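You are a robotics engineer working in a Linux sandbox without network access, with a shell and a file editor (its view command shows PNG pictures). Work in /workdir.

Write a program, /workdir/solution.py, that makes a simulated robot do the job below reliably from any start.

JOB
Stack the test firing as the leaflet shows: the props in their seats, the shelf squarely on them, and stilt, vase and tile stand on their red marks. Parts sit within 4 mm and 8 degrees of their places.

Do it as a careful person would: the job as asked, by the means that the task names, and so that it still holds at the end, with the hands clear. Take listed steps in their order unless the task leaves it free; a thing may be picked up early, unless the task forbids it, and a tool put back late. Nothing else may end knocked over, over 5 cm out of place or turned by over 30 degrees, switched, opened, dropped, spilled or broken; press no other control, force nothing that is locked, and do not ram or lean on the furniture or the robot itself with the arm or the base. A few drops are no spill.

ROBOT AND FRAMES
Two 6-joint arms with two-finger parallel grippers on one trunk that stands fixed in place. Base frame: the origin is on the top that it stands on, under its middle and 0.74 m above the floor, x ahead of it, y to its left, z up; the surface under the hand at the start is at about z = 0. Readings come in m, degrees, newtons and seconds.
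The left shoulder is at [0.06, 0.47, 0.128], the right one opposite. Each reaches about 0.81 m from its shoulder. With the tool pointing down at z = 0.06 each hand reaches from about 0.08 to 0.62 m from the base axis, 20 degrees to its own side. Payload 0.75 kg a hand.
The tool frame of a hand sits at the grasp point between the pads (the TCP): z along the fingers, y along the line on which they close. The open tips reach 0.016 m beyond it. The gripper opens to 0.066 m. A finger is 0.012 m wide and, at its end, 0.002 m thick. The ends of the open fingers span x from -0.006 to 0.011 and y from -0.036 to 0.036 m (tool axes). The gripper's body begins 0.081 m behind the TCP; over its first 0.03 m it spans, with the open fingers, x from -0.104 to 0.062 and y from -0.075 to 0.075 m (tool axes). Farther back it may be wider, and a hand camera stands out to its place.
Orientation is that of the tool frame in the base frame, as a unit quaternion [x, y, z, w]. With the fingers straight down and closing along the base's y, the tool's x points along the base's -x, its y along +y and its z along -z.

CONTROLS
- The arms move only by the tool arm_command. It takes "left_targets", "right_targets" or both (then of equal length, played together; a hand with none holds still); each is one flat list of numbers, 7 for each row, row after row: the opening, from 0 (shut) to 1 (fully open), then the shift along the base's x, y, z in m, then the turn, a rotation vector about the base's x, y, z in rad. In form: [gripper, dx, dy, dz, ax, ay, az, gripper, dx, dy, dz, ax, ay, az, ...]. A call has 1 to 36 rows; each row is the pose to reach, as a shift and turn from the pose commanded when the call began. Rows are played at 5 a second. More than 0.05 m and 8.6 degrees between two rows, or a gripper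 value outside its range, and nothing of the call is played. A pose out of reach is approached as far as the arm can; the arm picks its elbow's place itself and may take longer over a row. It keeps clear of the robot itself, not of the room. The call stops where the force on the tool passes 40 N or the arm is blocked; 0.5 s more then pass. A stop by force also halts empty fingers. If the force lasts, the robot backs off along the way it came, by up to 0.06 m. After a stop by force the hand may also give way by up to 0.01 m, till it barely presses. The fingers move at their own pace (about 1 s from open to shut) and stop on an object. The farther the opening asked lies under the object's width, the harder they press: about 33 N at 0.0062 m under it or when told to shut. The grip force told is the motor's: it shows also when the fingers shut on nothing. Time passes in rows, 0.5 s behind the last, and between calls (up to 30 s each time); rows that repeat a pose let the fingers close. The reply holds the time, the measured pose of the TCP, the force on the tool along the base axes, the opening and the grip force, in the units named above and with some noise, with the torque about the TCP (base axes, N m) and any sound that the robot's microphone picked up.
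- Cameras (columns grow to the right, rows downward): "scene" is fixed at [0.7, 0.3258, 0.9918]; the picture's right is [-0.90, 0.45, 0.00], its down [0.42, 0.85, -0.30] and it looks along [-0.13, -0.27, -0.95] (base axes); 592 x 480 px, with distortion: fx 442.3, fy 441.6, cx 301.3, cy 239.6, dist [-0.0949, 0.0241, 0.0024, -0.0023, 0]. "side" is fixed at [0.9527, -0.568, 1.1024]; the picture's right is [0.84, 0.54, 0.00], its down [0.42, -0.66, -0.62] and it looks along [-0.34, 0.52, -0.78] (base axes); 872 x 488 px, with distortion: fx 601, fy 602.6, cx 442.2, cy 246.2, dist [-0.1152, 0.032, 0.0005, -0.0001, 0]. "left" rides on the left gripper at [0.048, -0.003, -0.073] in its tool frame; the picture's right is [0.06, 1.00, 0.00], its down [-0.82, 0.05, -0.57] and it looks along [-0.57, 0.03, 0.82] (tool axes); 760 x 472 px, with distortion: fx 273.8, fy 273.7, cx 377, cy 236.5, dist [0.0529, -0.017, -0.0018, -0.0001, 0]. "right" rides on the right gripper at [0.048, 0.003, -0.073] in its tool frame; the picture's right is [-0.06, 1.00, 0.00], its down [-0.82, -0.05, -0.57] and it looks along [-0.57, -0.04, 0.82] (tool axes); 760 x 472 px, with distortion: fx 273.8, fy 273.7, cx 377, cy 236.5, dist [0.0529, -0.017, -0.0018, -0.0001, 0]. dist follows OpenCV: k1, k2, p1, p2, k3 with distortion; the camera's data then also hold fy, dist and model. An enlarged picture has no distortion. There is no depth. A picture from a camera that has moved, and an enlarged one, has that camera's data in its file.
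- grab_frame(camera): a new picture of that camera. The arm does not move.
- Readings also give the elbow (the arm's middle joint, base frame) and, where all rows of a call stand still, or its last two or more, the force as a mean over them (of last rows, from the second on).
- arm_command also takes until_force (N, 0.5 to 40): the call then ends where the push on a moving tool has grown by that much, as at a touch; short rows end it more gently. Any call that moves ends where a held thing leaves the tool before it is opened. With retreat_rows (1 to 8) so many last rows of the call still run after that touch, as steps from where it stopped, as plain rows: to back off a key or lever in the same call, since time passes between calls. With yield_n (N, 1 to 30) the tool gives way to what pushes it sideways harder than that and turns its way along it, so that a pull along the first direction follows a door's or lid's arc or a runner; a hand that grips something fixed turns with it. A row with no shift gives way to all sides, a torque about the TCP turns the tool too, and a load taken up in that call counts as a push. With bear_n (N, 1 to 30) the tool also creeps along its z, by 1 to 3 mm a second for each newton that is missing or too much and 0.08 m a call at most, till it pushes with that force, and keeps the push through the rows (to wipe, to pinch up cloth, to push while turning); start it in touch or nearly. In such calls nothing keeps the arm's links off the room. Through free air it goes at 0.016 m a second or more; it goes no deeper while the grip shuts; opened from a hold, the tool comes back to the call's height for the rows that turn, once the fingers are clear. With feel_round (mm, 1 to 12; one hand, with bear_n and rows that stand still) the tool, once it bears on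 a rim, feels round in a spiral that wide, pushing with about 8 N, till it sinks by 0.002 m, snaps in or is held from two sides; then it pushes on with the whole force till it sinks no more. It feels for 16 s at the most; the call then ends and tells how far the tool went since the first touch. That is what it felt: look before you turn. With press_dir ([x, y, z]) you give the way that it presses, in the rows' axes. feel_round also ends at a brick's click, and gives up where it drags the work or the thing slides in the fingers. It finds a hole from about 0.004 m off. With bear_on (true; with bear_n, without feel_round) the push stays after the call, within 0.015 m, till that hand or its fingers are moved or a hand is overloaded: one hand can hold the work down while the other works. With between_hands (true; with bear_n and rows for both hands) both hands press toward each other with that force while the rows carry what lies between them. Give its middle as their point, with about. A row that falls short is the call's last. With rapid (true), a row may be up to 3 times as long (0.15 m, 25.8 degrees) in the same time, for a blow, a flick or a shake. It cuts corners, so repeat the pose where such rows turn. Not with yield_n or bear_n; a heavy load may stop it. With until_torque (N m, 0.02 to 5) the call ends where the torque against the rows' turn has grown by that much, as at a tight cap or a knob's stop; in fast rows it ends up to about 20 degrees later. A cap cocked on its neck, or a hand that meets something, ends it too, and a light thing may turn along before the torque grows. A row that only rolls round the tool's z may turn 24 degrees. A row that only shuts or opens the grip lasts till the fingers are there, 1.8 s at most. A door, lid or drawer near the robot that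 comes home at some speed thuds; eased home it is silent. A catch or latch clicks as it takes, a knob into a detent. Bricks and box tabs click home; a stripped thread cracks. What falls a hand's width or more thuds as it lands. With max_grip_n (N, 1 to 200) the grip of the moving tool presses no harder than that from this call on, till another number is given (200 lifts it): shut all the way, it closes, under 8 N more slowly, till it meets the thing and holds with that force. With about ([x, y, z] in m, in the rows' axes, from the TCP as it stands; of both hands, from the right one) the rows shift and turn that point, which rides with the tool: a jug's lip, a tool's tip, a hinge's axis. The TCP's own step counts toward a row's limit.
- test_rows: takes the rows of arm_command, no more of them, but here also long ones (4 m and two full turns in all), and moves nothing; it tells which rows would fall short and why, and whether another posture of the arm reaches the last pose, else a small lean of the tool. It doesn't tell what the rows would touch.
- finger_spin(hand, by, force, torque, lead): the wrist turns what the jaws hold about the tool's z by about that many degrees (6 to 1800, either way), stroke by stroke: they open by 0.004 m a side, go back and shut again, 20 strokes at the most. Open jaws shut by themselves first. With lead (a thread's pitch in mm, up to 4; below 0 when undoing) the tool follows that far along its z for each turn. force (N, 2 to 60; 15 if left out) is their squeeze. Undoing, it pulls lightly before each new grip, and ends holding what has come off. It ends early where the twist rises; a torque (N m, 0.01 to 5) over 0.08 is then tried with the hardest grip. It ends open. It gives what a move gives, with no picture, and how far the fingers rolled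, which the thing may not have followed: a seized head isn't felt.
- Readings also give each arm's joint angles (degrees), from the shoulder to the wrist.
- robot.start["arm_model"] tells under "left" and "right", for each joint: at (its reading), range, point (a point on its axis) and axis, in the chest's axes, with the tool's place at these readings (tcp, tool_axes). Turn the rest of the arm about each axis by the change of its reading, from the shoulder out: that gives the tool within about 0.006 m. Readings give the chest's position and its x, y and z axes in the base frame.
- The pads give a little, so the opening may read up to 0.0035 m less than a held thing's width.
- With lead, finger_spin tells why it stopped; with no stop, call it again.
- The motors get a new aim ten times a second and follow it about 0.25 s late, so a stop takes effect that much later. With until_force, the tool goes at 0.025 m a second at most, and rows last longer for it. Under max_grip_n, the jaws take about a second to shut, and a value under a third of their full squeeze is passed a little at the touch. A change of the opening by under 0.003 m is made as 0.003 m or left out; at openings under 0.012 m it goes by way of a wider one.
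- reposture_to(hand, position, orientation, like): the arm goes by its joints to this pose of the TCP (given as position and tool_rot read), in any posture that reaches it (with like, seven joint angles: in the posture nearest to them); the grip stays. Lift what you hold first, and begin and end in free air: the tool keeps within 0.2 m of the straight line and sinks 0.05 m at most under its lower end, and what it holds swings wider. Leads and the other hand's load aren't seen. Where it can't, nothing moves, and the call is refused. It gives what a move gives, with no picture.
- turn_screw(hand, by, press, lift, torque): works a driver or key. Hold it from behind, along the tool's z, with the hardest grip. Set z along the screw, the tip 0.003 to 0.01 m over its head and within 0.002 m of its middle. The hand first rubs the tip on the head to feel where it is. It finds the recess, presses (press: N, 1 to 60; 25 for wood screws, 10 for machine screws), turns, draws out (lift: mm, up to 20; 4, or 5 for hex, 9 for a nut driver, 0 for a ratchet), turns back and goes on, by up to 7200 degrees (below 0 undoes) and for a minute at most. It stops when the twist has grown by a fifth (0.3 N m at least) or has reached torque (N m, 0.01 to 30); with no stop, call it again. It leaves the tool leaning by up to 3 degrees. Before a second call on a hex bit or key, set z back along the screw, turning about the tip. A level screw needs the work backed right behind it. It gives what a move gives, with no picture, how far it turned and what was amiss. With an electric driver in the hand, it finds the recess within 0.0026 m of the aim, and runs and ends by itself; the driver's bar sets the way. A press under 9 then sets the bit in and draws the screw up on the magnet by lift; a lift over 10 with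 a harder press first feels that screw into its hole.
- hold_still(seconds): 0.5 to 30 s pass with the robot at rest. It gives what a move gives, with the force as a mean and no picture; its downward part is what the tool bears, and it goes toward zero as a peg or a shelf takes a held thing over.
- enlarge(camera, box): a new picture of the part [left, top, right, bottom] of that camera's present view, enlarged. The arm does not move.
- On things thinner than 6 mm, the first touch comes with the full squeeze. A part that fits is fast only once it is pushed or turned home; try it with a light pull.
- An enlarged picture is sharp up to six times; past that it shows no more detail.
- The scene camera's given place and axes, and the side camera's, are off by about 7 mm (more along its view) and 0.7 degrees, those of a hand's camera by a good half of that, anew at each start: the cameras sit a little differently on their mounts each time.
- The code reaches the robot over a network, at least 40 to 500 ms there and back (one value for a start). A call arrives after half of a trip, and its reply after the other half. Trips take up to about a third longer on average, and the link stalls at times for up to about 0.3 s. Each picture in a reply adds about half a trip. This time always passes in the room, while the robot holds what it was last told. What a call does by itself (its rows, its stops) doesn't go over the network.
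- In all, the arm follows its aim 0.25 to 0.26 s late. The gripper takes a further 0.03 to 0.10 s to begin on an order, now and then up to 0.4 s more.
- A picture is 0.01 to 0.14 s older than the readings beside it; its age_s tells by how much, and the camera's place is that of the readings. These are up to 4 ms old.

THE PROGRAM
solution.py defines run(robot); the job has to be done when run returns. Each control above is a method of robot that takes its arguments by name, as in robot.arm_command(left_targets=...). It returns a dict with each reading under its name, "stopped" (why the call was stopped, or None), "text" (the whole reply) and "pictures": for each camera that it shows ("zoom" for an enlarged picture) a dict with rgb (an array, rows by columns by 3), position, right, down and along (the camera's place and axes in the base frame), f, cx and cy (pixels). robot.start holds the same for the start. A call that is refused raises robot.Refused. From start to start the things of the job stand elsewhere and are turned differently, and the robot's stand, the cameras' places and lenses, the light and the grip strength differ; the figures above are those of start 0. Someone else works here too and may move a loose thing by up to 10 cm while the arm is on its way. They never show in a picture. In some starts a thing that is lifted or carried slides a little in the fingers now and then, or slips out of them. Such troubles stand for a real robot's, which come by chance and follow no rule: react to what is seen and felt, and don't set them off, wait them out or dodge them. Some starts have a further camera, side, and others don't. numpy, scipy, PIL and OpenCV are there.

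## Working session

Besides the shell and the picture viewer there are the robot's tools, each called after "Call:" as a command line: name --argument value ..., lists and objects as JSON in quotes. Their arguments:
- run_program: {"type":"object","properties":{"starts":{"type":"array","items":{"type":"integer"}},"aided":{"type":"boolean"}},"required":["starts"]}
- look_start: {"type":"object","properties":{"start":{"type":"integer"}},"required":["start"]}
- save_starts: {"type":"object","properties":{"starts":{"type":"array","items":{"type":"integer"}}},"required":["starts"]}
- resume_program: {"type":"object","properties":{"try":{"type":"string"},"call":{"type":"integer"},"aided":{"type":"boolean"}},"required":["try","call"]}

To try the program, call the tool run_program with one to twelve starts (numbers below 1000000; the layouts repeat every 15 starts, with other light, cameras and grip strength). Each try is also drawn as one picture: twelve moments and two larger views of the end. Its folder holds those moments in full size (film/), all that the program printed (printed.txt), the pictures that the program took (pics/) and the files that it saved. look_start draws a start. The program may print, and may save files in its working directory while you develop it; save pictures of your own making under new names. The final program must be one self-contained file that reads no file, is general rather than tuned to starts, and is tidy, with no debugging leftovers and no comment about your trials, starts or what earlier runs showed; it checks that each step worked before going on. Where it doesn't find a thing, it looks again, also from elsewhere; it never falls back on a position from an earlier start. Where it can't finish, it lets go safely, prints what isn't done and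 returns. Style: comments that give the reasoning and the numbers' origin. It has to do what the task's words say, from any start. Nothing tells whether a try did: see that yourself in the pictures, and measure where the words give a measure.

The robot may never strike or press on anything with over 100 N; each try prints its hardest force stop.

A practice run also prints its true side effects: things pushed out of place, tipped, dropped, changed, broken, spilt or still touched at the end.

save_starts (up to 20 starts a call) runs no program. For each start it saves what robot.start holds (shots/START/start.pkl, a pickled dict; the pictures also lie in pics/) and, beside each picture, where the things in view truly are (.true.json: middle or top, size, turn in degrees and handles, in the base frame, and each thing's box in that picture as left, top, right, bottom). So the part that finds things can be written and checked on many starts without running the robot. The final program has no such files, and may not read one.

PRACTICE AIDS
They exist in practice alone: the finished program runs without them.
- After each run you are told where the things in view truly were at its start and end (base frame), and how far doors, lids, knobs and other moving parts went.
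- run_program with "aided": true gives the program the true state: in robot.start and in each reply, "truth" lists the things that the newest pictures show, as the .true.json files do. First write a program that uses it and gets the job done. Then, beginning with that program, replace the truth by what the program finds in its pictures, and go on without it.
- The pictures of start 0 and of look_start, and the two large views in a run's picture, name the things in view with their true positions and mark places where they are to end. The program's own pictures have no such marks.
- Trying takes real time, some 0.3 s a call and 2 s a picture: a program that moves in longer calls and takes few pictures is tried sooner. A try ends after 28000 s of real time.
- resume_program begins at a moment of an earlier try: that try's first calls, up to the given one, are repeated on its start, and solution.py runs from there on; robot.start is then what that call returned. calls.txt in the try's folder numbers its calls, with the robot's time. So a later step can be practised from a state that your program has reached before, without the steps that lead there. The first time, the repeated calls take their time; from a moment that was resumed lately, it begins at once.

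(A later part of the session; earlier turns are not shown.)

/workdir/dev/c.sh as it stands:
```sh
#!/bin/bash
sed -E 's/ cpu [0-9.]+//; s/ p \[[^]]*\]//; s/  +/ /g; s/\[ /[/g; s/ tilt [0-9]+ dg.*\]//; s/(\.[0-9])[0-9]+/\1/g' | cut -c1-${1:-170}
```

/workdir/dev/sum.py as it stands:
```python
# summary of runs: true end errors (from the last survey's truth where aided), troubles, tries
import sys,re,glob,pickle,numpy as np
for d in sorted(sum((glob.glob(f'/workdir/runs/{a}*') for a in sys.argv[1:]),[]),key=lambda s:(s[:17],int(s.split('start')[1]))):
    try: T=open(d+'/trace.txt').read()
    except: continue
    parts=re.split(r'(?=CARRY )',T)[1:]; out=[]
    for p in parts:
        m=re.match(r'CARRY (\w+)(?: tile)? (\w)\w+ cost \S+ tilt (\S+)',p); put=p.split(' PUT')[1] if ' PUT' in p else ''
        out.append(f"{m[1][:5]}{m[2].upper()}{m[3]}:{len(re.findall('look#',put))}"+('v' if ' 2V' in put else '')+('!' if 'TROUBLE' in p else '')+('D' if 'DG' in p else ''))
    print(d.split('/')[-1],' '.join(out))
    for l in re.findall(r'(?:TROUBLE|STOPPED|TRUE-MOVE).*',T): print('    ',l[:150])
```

```bash
cd /workdir; cp -r src bak/src_0210; python dev/sum.py 032; grep -B14 -A3 'STOPPED' runs/032_start6/trace.txt | dev/c.sh 190 | sed 's/corr \[[^]]*\]//'
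```

```text
032_start0 stiltL0:4 bowlL-10:4v propR-20:5v propL-10:4 propR30:5v propR30:4v shelfL10:4v vaseR40:4v standR50:5v greenL30:11 blueR60:5v
     TRUE-MOVE tile stand [0.48 0.09 0.12] yaw 91.0 tilt 0 t 663
032_start1 stiltL-10:4v bowlL-10:4vD propR-20:4v propL-10:4 propR30:5v propR30:4 shelfL10:4v vaseR40:4v standR50:5v greenR60:8vD blueR60:4v
032_start3 stiltL0:4v bowlL-10:4v propR20:4v propL-10:4 propR30:5v propR30:4v shelfL10:4v vaseR40:4v standR50:5v greenL30:7 blueR60:4v
032_start4 stiltL0:4 bowlL-10:4v propR-20:4 propL-10:21!D propL-10:5 propR-30:4v propR-30:4v shelfL10:4v vaseR40:4 standR50:5v greenL30:4 blueR60:4
     TROUBLE the prop does not go to its place
032_start6 stiltL0:4 bowlL-10:5v propR-20:0! propR-20:4v propL-10:6 propR-30:5v propR-30:13v!
     STOPPED time: 236.1
     TROUBLE the right arm stopped: stopped in row 6 (right hand): the held thing left the tool; the commanded pose is now the measured one
     TROUBLE neither hand can bring the prop to its place
     TROUBLE neither hand can bring the prop to its place
     TROUBLE neither hand can bring the prop to its place
     TROUBLE neither hand can bring the prop to its place
     TROUBLE neither hand can bring the prop to its place
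     TROUBLE neither hand can bring the prop to its place
     TROUBLE neither hand can bring the prop to its place
     TROUBLE neither hand can bring the prop to its place
     TROUBLE neither hand can bring the prop to its place
     TROUBLE neither hand can bring the prop to its place
     TROUBLE neither hand can bring the prop to its place
032_start10 stiltL20:4v bowlL-20:4v propR40:5v propR-10:4v propR-10:6v shelfL30:4v vaseR-20:4v standR-30:0! standR-30:5v greenR40:4v blueR-30:4v
     TRUE-MOVE tile stand [ 0.41 -0.26  0.02] yaw 92.0 tilt 0 t 611
     TROUBLE the stand is not where it was
 travel left [-17.7 -18.3 107.1 0. 91.1 -17.7] miss [0.2 -1.4 3.6 0.3 -0.8 -0.2] w 65.7 F [5. 1.8 2.4]
SURVEY#2 z3 missing [] new [] bowl[17.5 -0.9] stilt[17.4 -0.8]
CARRY prop right cost 0.2 tilt -20 w 25 call 91 t 201
 fingers 43 -> 42.9 moved [-2.4 -0.4 -0.5 -0. -0. 0.1] F [0.9 0.5 0.4]
 travel right [44.8 39.2 57.6 -12.8 62.7 -138.3] miss [1.1 -1.3 -0.2 -0.2 0.1 0.1] w 42.9 F [1.8 1.1 3. ]
 look#21 t220 r sh 0.9  | prop 99 0.8 e [0.1 -0.3 -0. ] -0.0 tl 0 
 slide [6.4 2.7 -21.7] miss [1.1 -2.2 -2.5 -0.1 0.1 -0.3] Fz 2.3
 slide [-1.1 2.2 2.5] miss [0. -0.1 -0.1 0.1 0.3 0.1] Fz -0.8
 look#22 t226 r sh 0.9  | prop 120 0.8 e [0.1 -0.5 -0. ] 0.0 tl 0 
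 slide [4.2 0.5 -11.2] miss [-0.2 -0.3 -0.8 -0.1 0.4 -0.1] Fz 0.0
 fingers 0 -> 24.3 moved [2.1 0. 0.7 0.0 -0.4 -0.2] F [-6.5 -5.1 -0.1]
 look#23 t230 r sh 0.9  | prop 111 0.7 e [0.3 -0.2 -0. ] -0.0 tl 1 
 slide [0. 0. 22.] miss [-1.5 -1.8 -7.3 -0.6 0.4 0.3] Fz -4.3
 PUT call 102
STOPPED time: 236.1
left_position: [0.3, 0.5, 0.2]
left_tool_rot: [-0.0, 1.0, 0.0, 0.0]
left_wrist_force: [1.0, 0.4, 0.4]
```

```bash
cd /workdir; n=$(grep -n 'TROUBLE the prop does not' runs/032_start4/trace.txt | cut -d: -f1); sed -n "$((n-88)),$((n-60))p" runs/032_start4/trace.txt | sed 's/corr \[[^]]*\]//' | dev/c.sh 170
```

```text
 look#32 t339 l sh 0.9 1V | prop 103 0.6 e [-0.6 -1.4 -1.2] -0.0 tl 3 off [-0.5 -0.5 11.8 -0.2 -0.1 0.2] 
 slide [0.6 0.4 -11.8] miss [-0.1 -1.1 2.5 -0.3 0. 0.1] Fz 7.1
 slide [0.1 0.8 -4. ] miss [-0. -1.2 4. -0.3 -0.1 0.1] Fz 9.2
 slide [0.1 1. 16.5] miss [0.5 -1. 1.6 -0.3 0. 0.1] Fz -4.1
 slide [-0.5 0.7 -9.6] miss [0. -0.9 0. -0.3 -0.1 -0.2] Fz 2.5
 look#33 t349 l sh 0.9 1V | prop 103 0.6 e [-0.9 -0.8 -1. ] 0.0 tl 3 off [0.1 -1. 11. -0.3 -0.1 -0.1] 
 slide [-0. 0.7 -11. ] miss [0. -0. 2.7 -0.1 -0.1 0. ] Fz 2.3
 slide [0.1 -0. -4.2] miss [0.1 -0.1 4.1 -0.1 -0.1 0. ] Fz 6.7
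 slide [-0. 0.1 16.4] miss [-0.1 0.3 -0.9 -0. 0.2 0.4] Fz -4.0
 slide [-0.1 -0.3 -7.1] miss [0.7 -0.3 3.1 -0.1 -0.1 0.1] Fz 2.4
 look#34 t360 l sh 0.9 1V | prop 103 0.6 e [-0.4 -1.3 -1. ] -0.0 tl 3 off [0.7 -0.4 14. -0.1 -0.2 0.1] 
 slide [-0.5 0.3 -14. ] miss [0. -0.2 2.4 -0. -0.2 -0.1] Fz 5.7
 slide [0.1 0.2 -3.9] miss [0.1 -0.3 3.9 -0.2 -0.1 -0.1] Fz 9.0
 slide [0. 0.1 16.6] miss [0.2 0. -0.4 -0.1 0.1 -0.3] Fz -4.6
 slide [-0.2 -0.1 -7.6] miss [-0.1 0.5 1.3 -0.1 -0. 0.1] Fz 0.1
 look#35 t370 l sh 0.9 1V | prop 103 0.6 e [-1.1 -0.5 -0.4] -0.0 tl 3 off [-0.1 0.5 12.6 -0.1 -0.1 0.1] 
 slide [0.2 0.7 -12.6] miss [-0.6 -0.5 2.8 -0.1 -0.2 -0.1] Fz 9.7
 slide [0.8 0.4 -4.3] miss [-0.4 -0.5 4.4 -0.1 -0.2 -0.1] Fz 5.7
 slide [0.6 -0.8 16.1] miss [0.5 0.3 -1.4 -0.1 -0.1 0. ] Fz -3.0
 slide [-0.4 -0.3 -6.6] miss [0.4 0.4 1.4 -0.1 -0.1 0.1] Fz 2.6
 look#36 t381 l sh 0.9 1V | prop 103 0.6 e [-0.9 -0.7 -0.9] 0.0 tl 3 off [0.1 0.2 12.1 -0.1 -0.1 0.1] 
 slide [-0.1 -1.5 -12.1] miss [0.2 1. 2.6 -0.1 -0.1 0.1] Fz 5.8
 slide [-0.1 -1.1 -4.1] miss [0.2 0.8 4.1 -0.1 -0.1 0.1] Fz 6.7
 slide [-0.1 0.3 16.4] miss [-0.3 0.7 -1.1 0.1 0.1 0. ] Fz -3.9
 slide [0.2 -0.6 -6.9] miss [-0.8 0.8 -0.2 0.1 0.1 0.2] Fz 0.0
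 look#37 t392 l sh 0.8 1V | prop 103 0.6 e [-0.7 -1.1 -0.3] -0.0 tl 3 off [-0.7 0.9 10.7 0.1 0.1 0.1] 
 slide [1.8 -0.8 -10.7] miss [-0.1 -0.2 2.6 0. -0.2 -0.3] Fz 5.4
 slide [0.3 0.2 -4.1] miss [-0.2 -0.4 4.1 -0.2 -0. -0.1] Fz 7.7
 slide [-1. 0.2 16.4] miss [1.2 -0.2 0.8 -0.2 -0. -0. ] Fz -3.9
```

```bash
cd /workdir; wc -l src/*.py; cat src/a_head.py src/b_shapes.py
```

```text
  102 src/a_head.py
  266 src/b_shapes.py
  312 src/c_vision.py
  160 src/d_arm.py
  270 src/e_hand.py
  129 src/f_plan.py
  237 src/g_scene.py
  256 src/h_job.py
 1732 total
"""Stack the test firing as its leaflet shows.

The leaflet's order is: stilt on the slab's red ring, bowl on the stilt, three
props in their seats, shelf on the props, vase on the shelf's red ring, stand on
its red oblong, and the two tiles in the stand.

The arms are soft and their readings are off by degrees, while seats and slots
leave about a millimetre. So every move is steered by the hand's own camera,
which sees fingers, part and target in one picture.
"""
import collections
import functools
import itertools

import cv2
import numpy as np
from scipy.linalg import block_diag
from scipy.spatial.transform import Rotation

MM = 1e-3
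DEG = np.pi / 180
UP = np.array([0.0, 0.0, 1.0])


class Trouble(Exception):
    """A step did not go as planned, and the robot has to look again."""


# ---------------------------------------------------------------------------
# Poses are 4 x 4 matrices, in metres. A step is a shift and a rotation vector.
# ---------------------------------------------------------------------------
def pose(p=(0, 0, 0), R=None):
    T = np.eye(4)
    T[:3, 3] = p
    if R is not None:
        T[:3, :3] = R
    return T


def inv(T):
    return pose(-T[:3, :3].T @ T[:3, 3], T[:3, :3].T)


def apply(T, points):
    return np.asarray(points) @ T[:3, :3].T + T[:3, 3]


def turn(rotvec):
    return Rotation.from_rotvec(rotvec).as_matrix()


def rot_y(a):
    c, s = np.cos(a), np.sin(a)
    return np.array([[c, 0, s], [0, 1, 0], [-s, 0, c]])


def rot_z(a):
    c, s = np.cos(a), np.sin(a)
    return np.array([[c, -s, 0], [s, c, 0], [0, 0, 1]])


def nudged(T, step):
    """T shifted by step[:3] and turned about its own origin by step[3:]."""
    return pose(T[:3, 3] + step[:3], turn(step[3:]) @ T[:3, :3])


def step_between(A, B):
    """The step that nudges A onto B."""
    spin = Rotation.from_matrix(B[:3, :3] @ A[:3, :3].T).as_rotvec()
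    return np.r_[B[:3, 3] - A[:3, 3], spin]


def shifted(T, shift):
    return pose(T[:3, 3] + shift, T[:3, :3])


def spun(T, angle):
    """T turned about the vertical through its origin."""
    return pose(T[:3, 3], rot_z(angle) @ T[:3, :3])


def yaw_of(T):
    return np.arctan2(T[1, 0] - T[0, 1], T[0, 0] + T[1, 1])


def lean_of(T):
    return np.arccos(np.clip(T[2, 2], -1, 1))


def wrap(a, period=2 * np.pi):
    return (a + period / 2) % period - period / 2


def norm(v):
    return np.linalg.norm(v, axis=-1)


def doubt(across, up, lean, yaw):
    """The covariance of a step, from standard deviations in mm and degrees."""
    return np.diag([across * MM] * 2 + [up * MM] + [lean * DEG] * 2 + [yaw * DEG]) ** 2


# ---------------------------------------------------------------------------
# Shapes. Sizes are in mm, measured in enlarged pictures of the parts. Each
# shape has its origin in the middle of its foot.
# ---------------------------------------------------------------------------
# Typical RGB of each surface. Only the way the colour changes across an edge
# is used, so the light and a camera's colour cast matter little.
PAINTS = dict(
    table=(205, 170, 120), board=(108, 82, 63), wood=(190, 155, 100),
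    slab=(222, 205, 162), slab_side=(165, 148, 115), band=(55, 48, 42),
    seat=(175, 155, 118), red=(135, 58, 36), wash=(228, 218, 200),
    clay=(210, 165, 112), clay_side=(178, 128, 80), hole=(60, 42, 28),
    stilt=(222, 210, 188), stilt_side=(175, 160, 135), pink=(205, 105, 110),
    pink_inside=(115, 48, 58), yellow=(205, 165, 35), brick=(175, 78, 44),
    slot=(60, 22, 13), green=(95, 155, 95), blue=(85, 110, 180),
    paper=(205, 198, 185), black=(25, 22, 20), room=(140, 130, 115))
PAINT_NAMES = list(PAINTS)
MARK_WIDTH = 1.6 * MM


def circle(r, x=0, y=0, n=32):
    a = np.arange(n) * 2 * np.pi / n
    return np.c_[x + r * np.cos(a), y + r * np.sin(a)]


def oblong(half_x, half_y, x=0, y=0, cut=0):
    """An anticlockwise outline, with its corners cut off if asked."""
    if cut:
        half = [(half_x, half_y - cut), (half_x - cut, half_y),
                (cut - half_x, half_y), (-half_x, half_y - cut)]
    else:
        half = [(half_x, half_y), (-half_x, half_y)]
    return np.r_[np.array(half), -np.array(half)] + (x, y)


def at_height(outline, z):
    return np.c_[outline, np.full(len(outline), z)]


class Shape:
    """Painted triangles and red lines to see it by, and solids to keep clear of.

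    `period` is the turn about the vertical after which it looks the same; a
    round shape has 0.
    """

    def __init__(self, period=360):
        self.period = period * DEG
        self.points, self.faces, self.paints, self.lifts = [], [], [], []
        self.marks, self.solids = np.zeros((0, 2, 3)), np.zeros((0, 7))

    def _add(self, points, faces, paints, lift=0.0):
        self.faces += list(np.add(faces, len(self.points)))
        self.points += list(points * MM)
        self.paints += [PAINT_NAMES.index(paint) for paint in paints]
        self.lifts += [lift] * len(faces)
        return self

    def loft(self, rings, paints):
        """A body through (outline, z) rings. Paints run from the foot to the top,
        and a body that closes on itself has no top."""
        n = len(rings[0][0])
        fan = np.array([(0, i, i + 1) for i in range(1, n - 1)])
        band = np.array([face for i in range(n) for j in [(i + 1) % n]
                         for face in ((i, j, j + n), (i, j + n, i + n))])
        parts = [(band + k * n, paints[k]) for k in range(len(rings) - 1)]
        if len(paints) == len(rings):
            parts += [(fan[:, ::-1], paints[0]), (fan + (len(rings) - 1) * n, paints[-1])]
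        return self._add(np.vstack([at_height(*ring) for ring in rings]),
                         np.vstack([faces for faces, _ in parts]),
                         [paint for faces, paint in parts for _ in faces])

    def lathe(self, profile, paints, x=0, y=0, n=32):
        return self.loft([(circle(r, x, y, n), z) for r, z in profile], paints)

    def block(self, half_x, half_y, low, high, side, top, x=0, y=0):
        outline = oblong(half_x, half_y, x, y)
        self.solid(low, high, half_x, half_y, x=x, y=y)
        return self.loft([(outline, low), (outline, high)], [side, top])

    def opening(self, outline, z, paint):
        """A recess, drawn as a dark patch that shows through the top face."""
        fan = [(0, i, i + 1) for i in range(1, len(outline) - 1)]
        return self._add(at_height(outline, z), fan, [paint] * len(fan), lift=4.5 * MM)

    def mark(self, outline, z):
        line = at_height(outline, z) * MM
        self.marks = np.r_[self.marks, np.stack([line, np.roll(line, -1, 0)], 1)]
        return self

    def solid(self, low, high, half_x=0, half_y=0, r=0, x=0, y=0):
        """An upright box grown sideways by r; without the box, a cylinder."""
        row = np.array([[x, y, (low + high) / 2, half_x, half_y, (high - low) / 2, r]])
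        self.solids = np.r_[self.solids, row * MM]
        return self

    def done(self):
        self.points, self.faces = np.array(self.points), np.array(self.faces)
        self.paints, self.lifts = np.array(self.paints), np.array(self.lifts)
        a, b, c = self.points[self.faces].transpose(1, 0, 2)
        self.normals = np.cross(b - a, c - a)
        sides = {}
        for k, face in enumerate(self.faces.tolist()):
            for i, j in zip(face, face[1:] + face[:1]):
                sides.setdefault((min(i, j), max(i, j)), []).append(k)
        self.edges = np.array(list(sides))
        self.sides = np.array([(s[0], s[-1]) for s in sides.values()])
        self.low, self.high = self.points.min(0), self.points.max(0)
        self.middle = (self.low + self.high) / 2
        self.radius = norm(self.points - self.middle).max()
        return self

    def skin(self):
        """Points some 7 mm apart all over the surface, the corners among them."""
        points = [self.points]
        for corners in self.points[self.faces]:
            n = int(norm(corners - np.roll(corners, 1, 0)).max() / (5 * MM)) + 1
            i, j = np.triu_indices(n + 1)
            points.append(np.c_[i, j - i, n - j] / n @ corners)
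        points = np.vstack(points)
        return points[np.unique(np.round(points / (7 * MM)), axis=0, return_index=True)[1]]


def board_shape():
    shape = Shape().block(139.1, 338.9, 0, 12, "table", "board")
    shape.block(12.6, 49.5, 12, 26, "wood", "wood", x=-85, y=-180)  # the tiles' rack
    for y in (180, 290):  # the shelf's rests
        shape.block(47.5, 6, 12, 42, "wood", "wood", x=-62.5, y=y)
    return shape.done()


def slab_shape():
    outline = oblong(80.2, 100.1, cut=15)
    shape = Shape().loft([(outline, z) for z in (0, 5, 17.7, 30)],
                         ["slab_side", "band", "slab_side", "slab"])
    for x, y, _ in SEATS:
        shape.opening(circle(13.5, x, y), 30, "seat")
    return shape.mark(circle(24, *STILT_MARK[:2], n=48), 30).solid(0, 30, 62, 82, 18).done()


def shelf_shape():
    outline = oblong(62, 82)
    shape = Shape().loft([(outline, 0), (outline, 10)], ["clay", "wash"]).solid(0, 10, 13, 12)
    for side in (-1, 1):
        shape.opening(oblong(12.9, 12.9, 0, 25 * side, cut=1.5), 10, "hole")
        shape.solid(0, 10, 24.5, 82, x=37.5 * side).solid(0, 10, 13, 22, y=60 * side)
    shape.mark(circle(21, *VASE_MARK[:2], n=48), 10)
    return shape.mark(oblong(15, 40, *STAND_MARK[:2]), 10).done()


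def stilt_shape():
    shape = Shape(120).lathe([(21, 0), (21, 9.3), (12, 9.3), (12, 0), (21, 0)],
                             ["stilt_side", "stilt", "stilt_side", "stilt_side"])
    for x, y in -circle(16, n=3):
        shape.lathe([(3.3, 9.3), (1.4, 14)], ["stilt_side", "stilt"], x, y, n=12)
    return shape.solid(0, 9.3, r=21.3).solid(9.3, 14, r=18).done()


def stand_shape():
    shape = Shape(180).block(12.9, 37, 0, 18, "brick", "brick")
    for x, y, _ in SLOTS.values():
        shape.opening(oblong(3.95, 13.4, x, y), 17.3, "slot")
    return shape.done()


def tile_shape(glaze):
    outline = oblong(3.5, 13)
    shape = Shape(180).loft([(outline, z) for z in (0, 20.7, 50)], ["clay_side", glaze, glaze])
    return shape.solid(0, 50, 3.5, 13).done()


def finger_shape(side):
    """In tool axes, from the inner edge of the tip. The wedge has a bulge at its root."""
    sections = [(-81, -24, 19, 8, 27), (-58, -24, 26, 7.3, 27), (-44, -23, 25.5, 6, 27),
                (-39, -21.7, 18.8, 5.4, 26.5), (16, -1.8, 8.2, -0.1, 1.55)]
    rings = [(oblong((x1 - x0) / 2, (y1 - y0) / 2, (x1 + x0) / 2, side * (y1 + y0) / 2), z)
             for z, x0, x1, y0, y1 in sections]
    return Shape().loft(rings, ["black"] * 5).done()


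# Where each part's foot belongs on the thing that bears it, as the leaflet shows.
STILT_MARK, BOWL_REST = (18, 0, 30), (0, 0, 14)
SEATS = [(-47, 0, 26), (42, -62, 26), (42, 62, 26)]
SHELF_REST = (0, 0, 90)
VASE_MARK, STAND_MARK = (-37, 0, 10), (40, 0, 10)
SLOTS = {"blue tile": (0, -18, 5), "green tile": (0, 18, 5)}
RACK_SLOTS, SHELF_STORE = [(-85, -210, 17), (-85, -150, 17)], (-55, 235, 42)

SHAPES = {
    "table": Shape().block(365, 700, -20, 0, "table", "table", x=265).done(),
    "board": board_shape(),
    "slab": slab_shape(),
    "shelf": shelf_shape(),
    "stilt": stilt_shape(),
    "stand": stand_shape(),
    "blue tile": tile_shape("blue"),
    "green tile": tile_shape("green"),
    "prop": Shape(0).lathe([(11.4, 0), (12.5, 1.1), (12.5, 62.9), (11.4, 64)],
                           ["clay_side"] * 3 + ["clay"])
                    .opening(circle(5, n=20), 64, "hole").solid(0, 64, r=12.8).done(),
    "bowl": Shape(0).lathe([(22.9, 0), (26, 4.2), (28.1, 13.7), (28.3, 25), (28.5, 36),
                            (25, 36), (25, 13), (18, 4)], ["pink"] * 5 + ["pink_inside"] * 3)
                    .solid(0, 36, r=28.5).done(),
    "vase": Shape(0).lathe([(17.6, 0), (23.9, 8.3), (26.3, 21.6), (23.4, 37.6), (12.2, 54.6),
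                            (11, 62.9), (14, 70)], ["yellow"] * 7)
                    .opening(circle(9, n=20), 70, "hole")
                    .solid(0, 38, r=26.3).solid(38, 48, r=22).solid(48, 70, r=15).done(),
    # The leaflet's sheet, in axes along its slant, from the middle of its foot edge.
    "leaflet": Shape().block(151.5, 210, -2, 0, "paper", "paper", x=-151.5).done(),
}
FINGERS = {side: finger_shape(side) for side in (-1, 1)}
LEAFLET_SLANT = rot_y(61 * DEG)


class Thing:
    """A shape at a pose. Its doubt holds it near that pose in a fit; None fixes it."""

    def __init__(self, name, T, doubt=None, shape=None, rides=False):
        self.name, self.T, self.doubt, self.rides = name, T, doubt, rides
        self.shape = shape or SHAPES[name]
        # Of the last look: its edge points in view, and the share of them that matched.
        self.points, self.share = 0, 0.0

    @property
    def in_sight(self):
        return self.points >= 20 and self.share >= 0.45

    @property
    def gone(self):
        return self.points >= 30 and self.share < 0.25

    @property
    def p(self):
        return self.T[:3, 3]

    @property
    def middle(self):
        return apply(self.T, self.shape.middle)

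    def moved_to(self, T):
        return Thing(self.name, T, self.doubt, self.shape, self.rides)

    def distances(self, points):
        """How far each point lies outside the solids (below 0 inside)."""
        solids = self.shape.solids[:, None]
        beyond = np.abs(apply(inv(self.T), points) - solids[..., :3]) - solids[..., 3:6]
        x, y, z = beyond.transpose(2, 0, 1)
        aside = box_distance(x, y) - solids[..., 6]
        return box_distance(aside, z).min(0)


def box_distance(a, b):
    """The distance from a corner, given how far a point lies beyond its two sides."""
    return np.hypot(np.maximum(a, 0), np.maximum(b, 0)) + np.minimum(np.maximum(a, b), 0)


def clearance(points, radii, things, enough=30 * MM):
    """The least gap between some balls and the things, up to `enough`."""
    radii = np.broadcast_to(radii, len(points))
    for thing in things:
        near = norm(points - thing.middle) - radii < thing.shape.radius + max(enough, 0)
        if near.any():
            enough = min(enough, (thing.distances(points[near]) - radii[near]).min())
    return enough
```

```bash
cd /workdir; cat src/c_vision.py
```

```text
# ---------------------------------------------------------------------------
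# Seeing: the shapes' edges are drawn into a picture, the real edges are sought
# beside them, and camera and things are moved till the two agree.
# ---------------------------------------------------------------------------
# Brightness, red against green and yellow against blue. The two hues count
# double, since shade changes them less than it changes brightness.
OPPONENT = np.array([[0.33, 0.34, 0.33], [1.2, -1.2, 0], [0.6, 0.6, -1.2]], np.float32)
PAINT_HUES = np.array(list(PAINTS.values())) @ OPPONENT.T
WIDEST_SHIFT = 48
NEAR, FAR = (7, 5, 4, 3, 2, 2), (18, 13, 9, 6, 4, 3, 2, 2)  # a fit's reaches, pixels
# Shares of edge points that found their edge.
GOOD_MATCH, CLEAR_MATCH, POOR_MATCH = 0.75, 0.6, 0.4
FIXED = doubt(0.01, 0.01, 0.001, 0.001)  # a camera's place that is known


class Picture:
    """A picture with its lens. Camera axes: x right, y down, z along."""

    def __init__(self, data):
        self.rgb = data["rgb"]
        self.size = np.array(self.rgb.shape[1::-1])
        self.f = np.array([data["f"], data.get("fy", data["f"])])
        self.centre = np.array([data["cx"], data["cy"]])
        self.dist = np.array(data.get("dist", np.zeros(5)), float)
        axes = np.c_[data["right"], data["down"], data["along"]]
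        self.told = pose(data["position"], Rotation.from_matrix(axes).as_matrix())
        self.hues = cv2.GaussianBlur(self.rgb.astype(np.float32) @ OPPONENT.T, (0, 0), 0.7)
        self._slopes = {}

    def pixels(self, points):
        depth = np.maximum(points[..., 2], 1e-4)
        x, y = points[..., 0] / depth, points[..., 1] / depth
        k1, k2, p1, p2, _ = self.dist
        r2 = np.minimum(x * x + y * y, 3.0)  # the lens model ends at the corners
        gain = 1 + k1 * r2 + k2 * r2 * r2
        bent = np.stack([x * gain + 2 * p1 * x * y + p2 * (r2 + 2 * x * x),
                         y * gain + p1 * (r2 + 2 * y * y) + 2 * p2 * x * y], -1)
        return bent * self.f + self.centre

    def rays(self, pixels):
        rays = np.c_[(pixels - self.centre) / self.f, np.ones(len(pixels))]
        for _ in range(6):
            rays[:, :2] += (pixels - self.pixels(rays)) / self.f
        return rays

    def holds(self, pixels, margin=0):
        return ((pixels >= margin) & (pixels <= self.size - 1 - margin)).all(-1)

    def slopes(self, shrink):
        """The hues' slopes across and down a shrunk copy, with a border all round."""
        if shrink not in self._slopes:
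            small = cv2.GaussianBlur(self.hues, (0, 0), 0.7 * shrink)[::shrink, ::shrink]
            slopes = np.dstack([cv2.Sobel(small, -1, 1, 0), cv2.Sobel(small, -1, 0, 1)]) / 8
            slopes /= norm(slopes)[..., None] + 6  # so that no one strong edge decides
            self._slopes[shrink] = np.pad(slopes, [(WIDEST_SHIFT,) * 2] * 2 + [(0, 0)])
        return self._slopes[shrink]


# A picture, the pose expected of its camera, that pose's covariance, and balls
# (x, y, z, radius) round the robot, which may hide things.
View = collections.namedtuple("View", "picture camera cov balls", defaults=[np.zeros((0, 4))])


def cast(things, camera, rays):
    """Depth, thing and paint that each ray meets first; -1 stands for the room."""
    depth = np.full(len(rays), np.inf)
    owner, paint = np.full(len(rays), -1), np.full(len(rays), -1)
    units = rays / norm(rays)[:, None]
    for k, thing in enumerate(things):
        shape, T = thing.shape, inv(camera) @ thing.T
        near = np.flatnonzero(norm(np.cross(units, apply(T, shape.middle))) < shape.radius)
        if not len(near):
            continue
        corners = apply(T, shape.points)[shape.faces]
        front = np.flatnonzero(np.linalg.det(corners) < -1e-13)
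        if not len(front):
            continue
        # A ray meets a triangle where it is a positive mix of the corners.
        unmix = np.linalg.inv(corners[front]).transpose(2, 1, 0).astype(np.float32)
        mix = rays[near].astype(np.float32) @ unmix
        with np.errstate(divide="ignore"):
            reach = np.where(mix.min(0) >= 0, 1 / mix.sum(0), np.inf)
        face = (reach - shape.lifts[front].astype(np.float32)).argmin(1)
        reach = reach[np.arange(len(near)), face]
        wins = reach < depth[near]
        depth[near[wins]], owner[near[wins]] = reach[wins], k
        paint[near[wins]] = shape.paints[front[face[wins]]]
    return depth, owner, paint


class Edges:
    """Points along the visible edges of the watched things in one picture."""

    def __init__(self, view, camera, things, watched, spacing=5.0):
        self.picture, self.things = view.picture, things
        rows = [self._sample(things.index(thing), camera, spacing) for thing in watched]
        self.owner, self.local, self.along, self.is_mark = map(np.concatenate, zip(*rows))
        points, pixels, normals = self.place(camera)
        aside = [self.picture.rays(pixels + side * normals) for side in (-2, 2)]
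        found = cast(things, camera, np.vstack([points / points[:, 2:], *aside]))
        depth, owner, paint = (a.reshape(3, -1) for a in found)
        hidden = depth[0] < points[:, 2] - 3 * MM
        # Next to a finger, a thing lies in too deep a shade to be seen.
        covered = (depth < points[:, 2] - 6 * MM) | (paint == PAINT_NAMES.index("black"))
        hidden |= (covered & (owner != self.owner)).any(0)
        balls, units = apply(inv(camera), view.balls[:, :3]), points / norm(points)[:, None]
        hidden |= (norm(np.cross(units[:, None], balls)) < view.balls[:, 3]).any(1)
        before = np.where(self.is_mark, PAINT_NAMES.index("red"), paint[1])
        self.change = PAINT_HUES[paint[2]] - PAINT_HUES[before]
        # Against the room, or between like colours, either side may be the brighter.
        self.unsure = (paint[1:] < 0).any(0) | (norm(self.change) < 45)
        keep = ~hidden & (norm(self.change) > 15)
        for name in ("owner", "local", "along", "is_mark", "change", "unsure"):
            setattr(self, name, getattr(self, name)[keep])

    def _sample(self, k, camera, spacing):
        shape, T = self.things[k].shape, inv(camera) @ self.things[k].T
        front = ((inv(T)[:3, 3] - shape.points[shape.faces[:, 0]]) * shape.normals).sum(1) > 0
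        a, b = shape.sides.T
        shows = (front[a] != front[b]) | (
            front[a] & ((a == b) | (shape.paints[a] != shape.paints[b])))
        lines = np.r_[shape.points[shape.edges[shows]], shape.marks]
        # Short pieces keep the spacing even along lines that run toward the lens.
        count = np.ceil(norm(lines[:, 1] - lines[:, 0]) / (4 * MM) + 1e-6).astype(int)
        line = np.repeat(np.arange(len(lines)), count)
        nth = np.arange(len(line)) - np.repeat(np.cumsum(count) - count, count)
        piece = (lines[line, 1] - lines[line, 0]) / count[line, None]
        start = lines[line, 0] + piece * nth[:, None]
        ends = apply(T, np.stack([start, start + piece], 1))
        pixels = self.picture.pixels(ends)
        seen = (ends[..., 2] > 0.02).all(1) & self.picture.holds(pixels, 6).any(1)
        run = np.r_[0, np.cumsum(norm(pixels[:, 1] - pixels[:, 0]) * seen)]
        stops = np.arange(spacing / 2, run[-1], spacing)
        i = np.searchsorted(run, stops, "right") - 1
        local = start[i] + piece[i] * ((stops - run[i]) / (run[i + 1] - run[i]))[:, None]
        inside = self.picture.holds(self.picture.pixels(apply(T, local)), 6)
        i, local = i[inside], local[inside]
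        return np.full(len(i), k), local, piece[i] / norm(piece[i])[:, None], line[i] >= shows.sum()

    def place(self, camera):
        """The points in the camera's axes, their pixels and the edges' normals."""
        T = (inv(camera) @ np.array([thing.T for thing in self.things]))[self.owner]
        points = np.einsum("nij,nj->ni", T[:, :3, :3], self.local) + T[:, :3, 3]
        ahead = points + np.einsum("nij,nj->ni", T[:, :3, :3], self.along) * 1e-4
        pixels = self.picture.pixels(points)
        tangents = self.picture.pixels(ahead) - pixels
        tangents /= norm(tangents)[:, None] + 1e-12
        return points, pixels, tangents[:, ::-1] * (1, -1)

    def search(self, camera, reach):
        """Find the real edge within `reach` pixels of each point."""
        points, pixels, normals = self.place(camera)
        if not len(points):
            self.found, self.weight = pixels, np.zeros(0)
            return
        offsets = np.arange(-reach - 0.5, reach + 0.6, 0.5)
        tangents = normals[:, ::-1] * (-1, 1)

        def slope(offset):
            line = pixels[:, None] + offset[..., None] * normals[:, None]
            total = 0
            for sign, t in itertools.product((-1, 1), (-1.5, 0, 1.5)):
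                at = line + 0.75 * sign * normals[:, None] + t * tangents[:, None]
                total = total + sign * cv2.remap(self.picture.hues, at.astype(np.float32), None,
                                                 cv2.INTER_LINEAR, borderMode=cv2.BORDER_REPLICATE)
            return total / 4.5

        # A red line is two opposite edges, one line's width apart.
        half = np.maximum(0.4 * MARK_WIDTH * self.picture.f[0] / points[:, 2], 1.0) * self.is_mark
        step = slope(offsets + half[:, None])
        if self.is_mark.any():
            step[self.is_mark] = (step - slope(offsets - half[:, None]))[self.is_mark] / 2
        size = norm(step) + 1e-6
        agree = (step * self.change[:, None]).sum(2) / size / norm(self.change)[:, None]
        score = size * np.clip(1.5 * agree, 0.8 * self.unsure[:, None], 1)
        left, mid, right = score[:, :-2], score[:, 1:-1], score[:, 2:]
        peaks = np.where((mid > left) & (mid >= right), mid, 0)
        best = (np.sqrt(peaks) * np.exp(-0.5 * (offsets[1:-1] / reach) ** 2)).argmax(1)
        left, mid, right, peak = (a[np.arange(len(best)), best] for a in (left, mid, right, peaks))
        fine = np.clip(0.5 * (right - left) / np.maximum(2 * mid - left - right, 1e-6), -1, 1)
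        self.found = pixels + (offsets[1:-1][best] + 0.5 * fine)[:, None] * normals
        # Grain gives slopes of about 2 a pixel, a clear edge 10 or more.
        self.weight = np.clip((peak - 2.5) / 7.5, 0, 1)

    def misses(self, camera):
        _, pixels, normals = self.place(camera)
        return ((self.found - pixels) * normals).sum(1)

    def best_shifts(self, camera, reach, shrink, count=1):
        """(score, shift in pixels) where all points together best lie on edges."""
        _, pixels, normals = self.place(camera)
        use = ~self.is_mark & self.picture.holds(pixels, shrink)
        if use.sum() < 8:
            return []
        unit = self.change / norm(self.change)[:, None]
        expected = (normals[:, :, None] * unit[:, None]).reshape(-1, 6).astype(np.float32)
        slopes, r = self.picture.slopes(shrink), min(int(reach / shrink), WIDEST_SHIFT)
        at = np.rint(pixels[use] / shrink).astype(int) + WIDEST_SHIFT
        score = sum(slopes[v - r:v + r + 1, u - r:u + r + 1] @ e
                    for e, (u, v) in zip(expected[use], at)) / use.sum()
        v, u = np.nonzero(score >= cv2.dilate(score, np.ones((5, 5))))
        return [(score[v[k], u[k]], np.array([u[k] - r, v[k] - r]) * float(shrink))
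                for k in np.argsort(-score[v, u])[:count]]


class Fit:
    """Cameras and watched things, moved till their edges match the views.

    The things themselves stay as they are: `seen` has a copy of each at its new
    pose. Things that ride go with the first camera. `first` holds steps to set out
    with, for the cameras and then the things. In a rigid fit the cameras alone move.
    """

    def __init__(self, views, things, watched, reaches, first=(), rigid=False):
        self.views, self.cameras = views, [view.camera for view in views]
        self.seen = {thing: thing.moved_to(thing.T) for thing in things}
        twins, watched = list(self.seen.values()), [self.seen[thing] for thing in watched]
        free = [twin for twin in watched if twin.doubt is not None and not rigid]
        # A round thing shows no turn about its axis, so it keeps the one it has.
        stiffness = block_diag(*(np.linalg.inv(view.cov) for view in views), *(
            np.linalg.inv(twin.doubt) + (0 if twin.shape.period else 1e9) * np.outer(axis, axis)
            for twin in free for axis in [np.r_[0, 0, 0, twin.T[:3, 2]]]))
        moved = np.zeros(len(stiffness))
        moved[:len(first)] = first
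        self._move(moved, free)
        for n, reach in enumerate(reaches):
            if n % 2 == 0:
                self.edges = [Edges(*pair, twins, watched) for pair in zip(views, self.cameras)]
            for edges, camera in zip(self.edges, self.cameras):
                edges.search(camera, reach)
            for _ in range(3):
                rows = [self._slopes(k, twins, free) for k in range(len(views))]
                J, miss, weight = map(np.concatenate, zip(*rows))
                # Far misses are other edges. Neighbouring points err together, so
                # each counts as 1.5 pixels of noise.
                weight = weight / (1 + (miss / (0.35 * reach)) ** 2) ** 2 / 1.5 ** 2
                H = stiffness + J.T @ (J * weight[:, None])
                step = np.linalg.solve(H, J.T @ (miss * weight) - stiffness @ moved)
                moved += step
                self._move(step, free)
        self.camera_cov = np.linalg.inv(H)[:6, :6]
        self.good = [(np.abs(edges.misses(camera)) < 1.3) & (edges.weight > 0.1)
                     for edges, camera in zip(self.edges, self.cameras)]
        self.share = self.good[0].sum() / max(len(self.good[0]), 1)
        for thing, twin in self.seen.items():
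            twin.points, twin.share = self.match(thing)

    @property
    def camera(self):
        return self.cameras[0]

    def match(self, thing, view=0):
        """A thing's edge points in a view, and the share of them that found an edge."""
        good = self.good[view][self.edges[view].owner == list(self.seen).index(thing)]
        return len(good), good.sum() / max(len(good), 1)

    def seek(self, thing, steps, spread):
        """Fit a thing anew from some steps away; keep a clearly better match."""
        twin = self.seen[thing]
        others = [other for other in self.seen.values() if other is not twin]
        views = [view._replace(camera=camera, cov=FIXED)
                 for view, camera in zip(self.views, self.cameras)]

        def fitted(step, doubt, reaches):
            guess = Thing(thing.name, twin.T, doubt, thing.shape)
            fit = Fit(views, others + [guess], [guess], reaches, np.r_[[0] * 6 * len(views), step])
            good = np.concatenate(fit.good)
            return good.sum() / (len(good) + 10), fit.seen[guess]

        options = [(fitted([], None, NEAR[-1:])[0] + 0.15, twin)]
        options += [fitted(step, spread, FAR) for step in steps]
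        self.seen[thing] = max(options, key=lambda option: option[0])[1]

    def _move(self, step, free):
        steps, before = step.reshape(-1, 6), self.camera
        self.cameras = [nudged(*pair) for pair in zip(self.cameras, steps)]
        for twin, part in zip(free, steps[len(self.cameras):]):
            twin.T = nudged(twin.T, part)
        for twin in self.seen.values():
            if twin.rides:
                twin.T = self.camera @ inv(before) @ twin.T

    def _slopes(self, view, twins, free):
        """How a view's misses change with the steps; the misses; and their weights."""
        edges, camera = self.edges[view], self.cameras[view]
        points, pixels, normals = edges.place(camera)
        pull = np.c_[normals, -(normals * points[:, :2]).sum(1) / points[:, 2]]
        pull = (pull * edges.picture.f[0] / points[:, 2:]) @ camera[:3, :3].T
        world = apply(camera, points)

        def about(T, part):
            return np.c_[pull, np.cross(world - T[:3, 3], pull)] * part[:, None]

        rides = np.array([float(twin.rides) for twin in twins])[edges.owner]
        columns = [about(T, rides * (k == 0) - (k == view)) for k, T in enumerate(self.cameras)]
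        columns += [about(twin.T, edges.owner == twins.index(twin)) for twin in free]
        return np.hstack(columns), ((edges.found - pixels) * normals).sum(1), edges.weight


def swung(picture, camera, shift):
    """The camera, turned so that what it sees moves by so many pixels."""
    return camera @ pose(R=turn([shift[1] / picture.f[1], -shift[0] / picture.f[0], 0]))


def slid(picture, camera, thing, shift):
    """The thing's pose, moved level so that it shows so many pixels aside."""
    pixel = picture.pixels(apply(inv(camera), thing.middle)) + shift
    ray = camera[:3, :3] @ picture.rays(pixel[None])[0]
    way = camera[:3, 3] - thing.middle
    return shifted(thing.T, way - ray * way[2] / ray[2])
```

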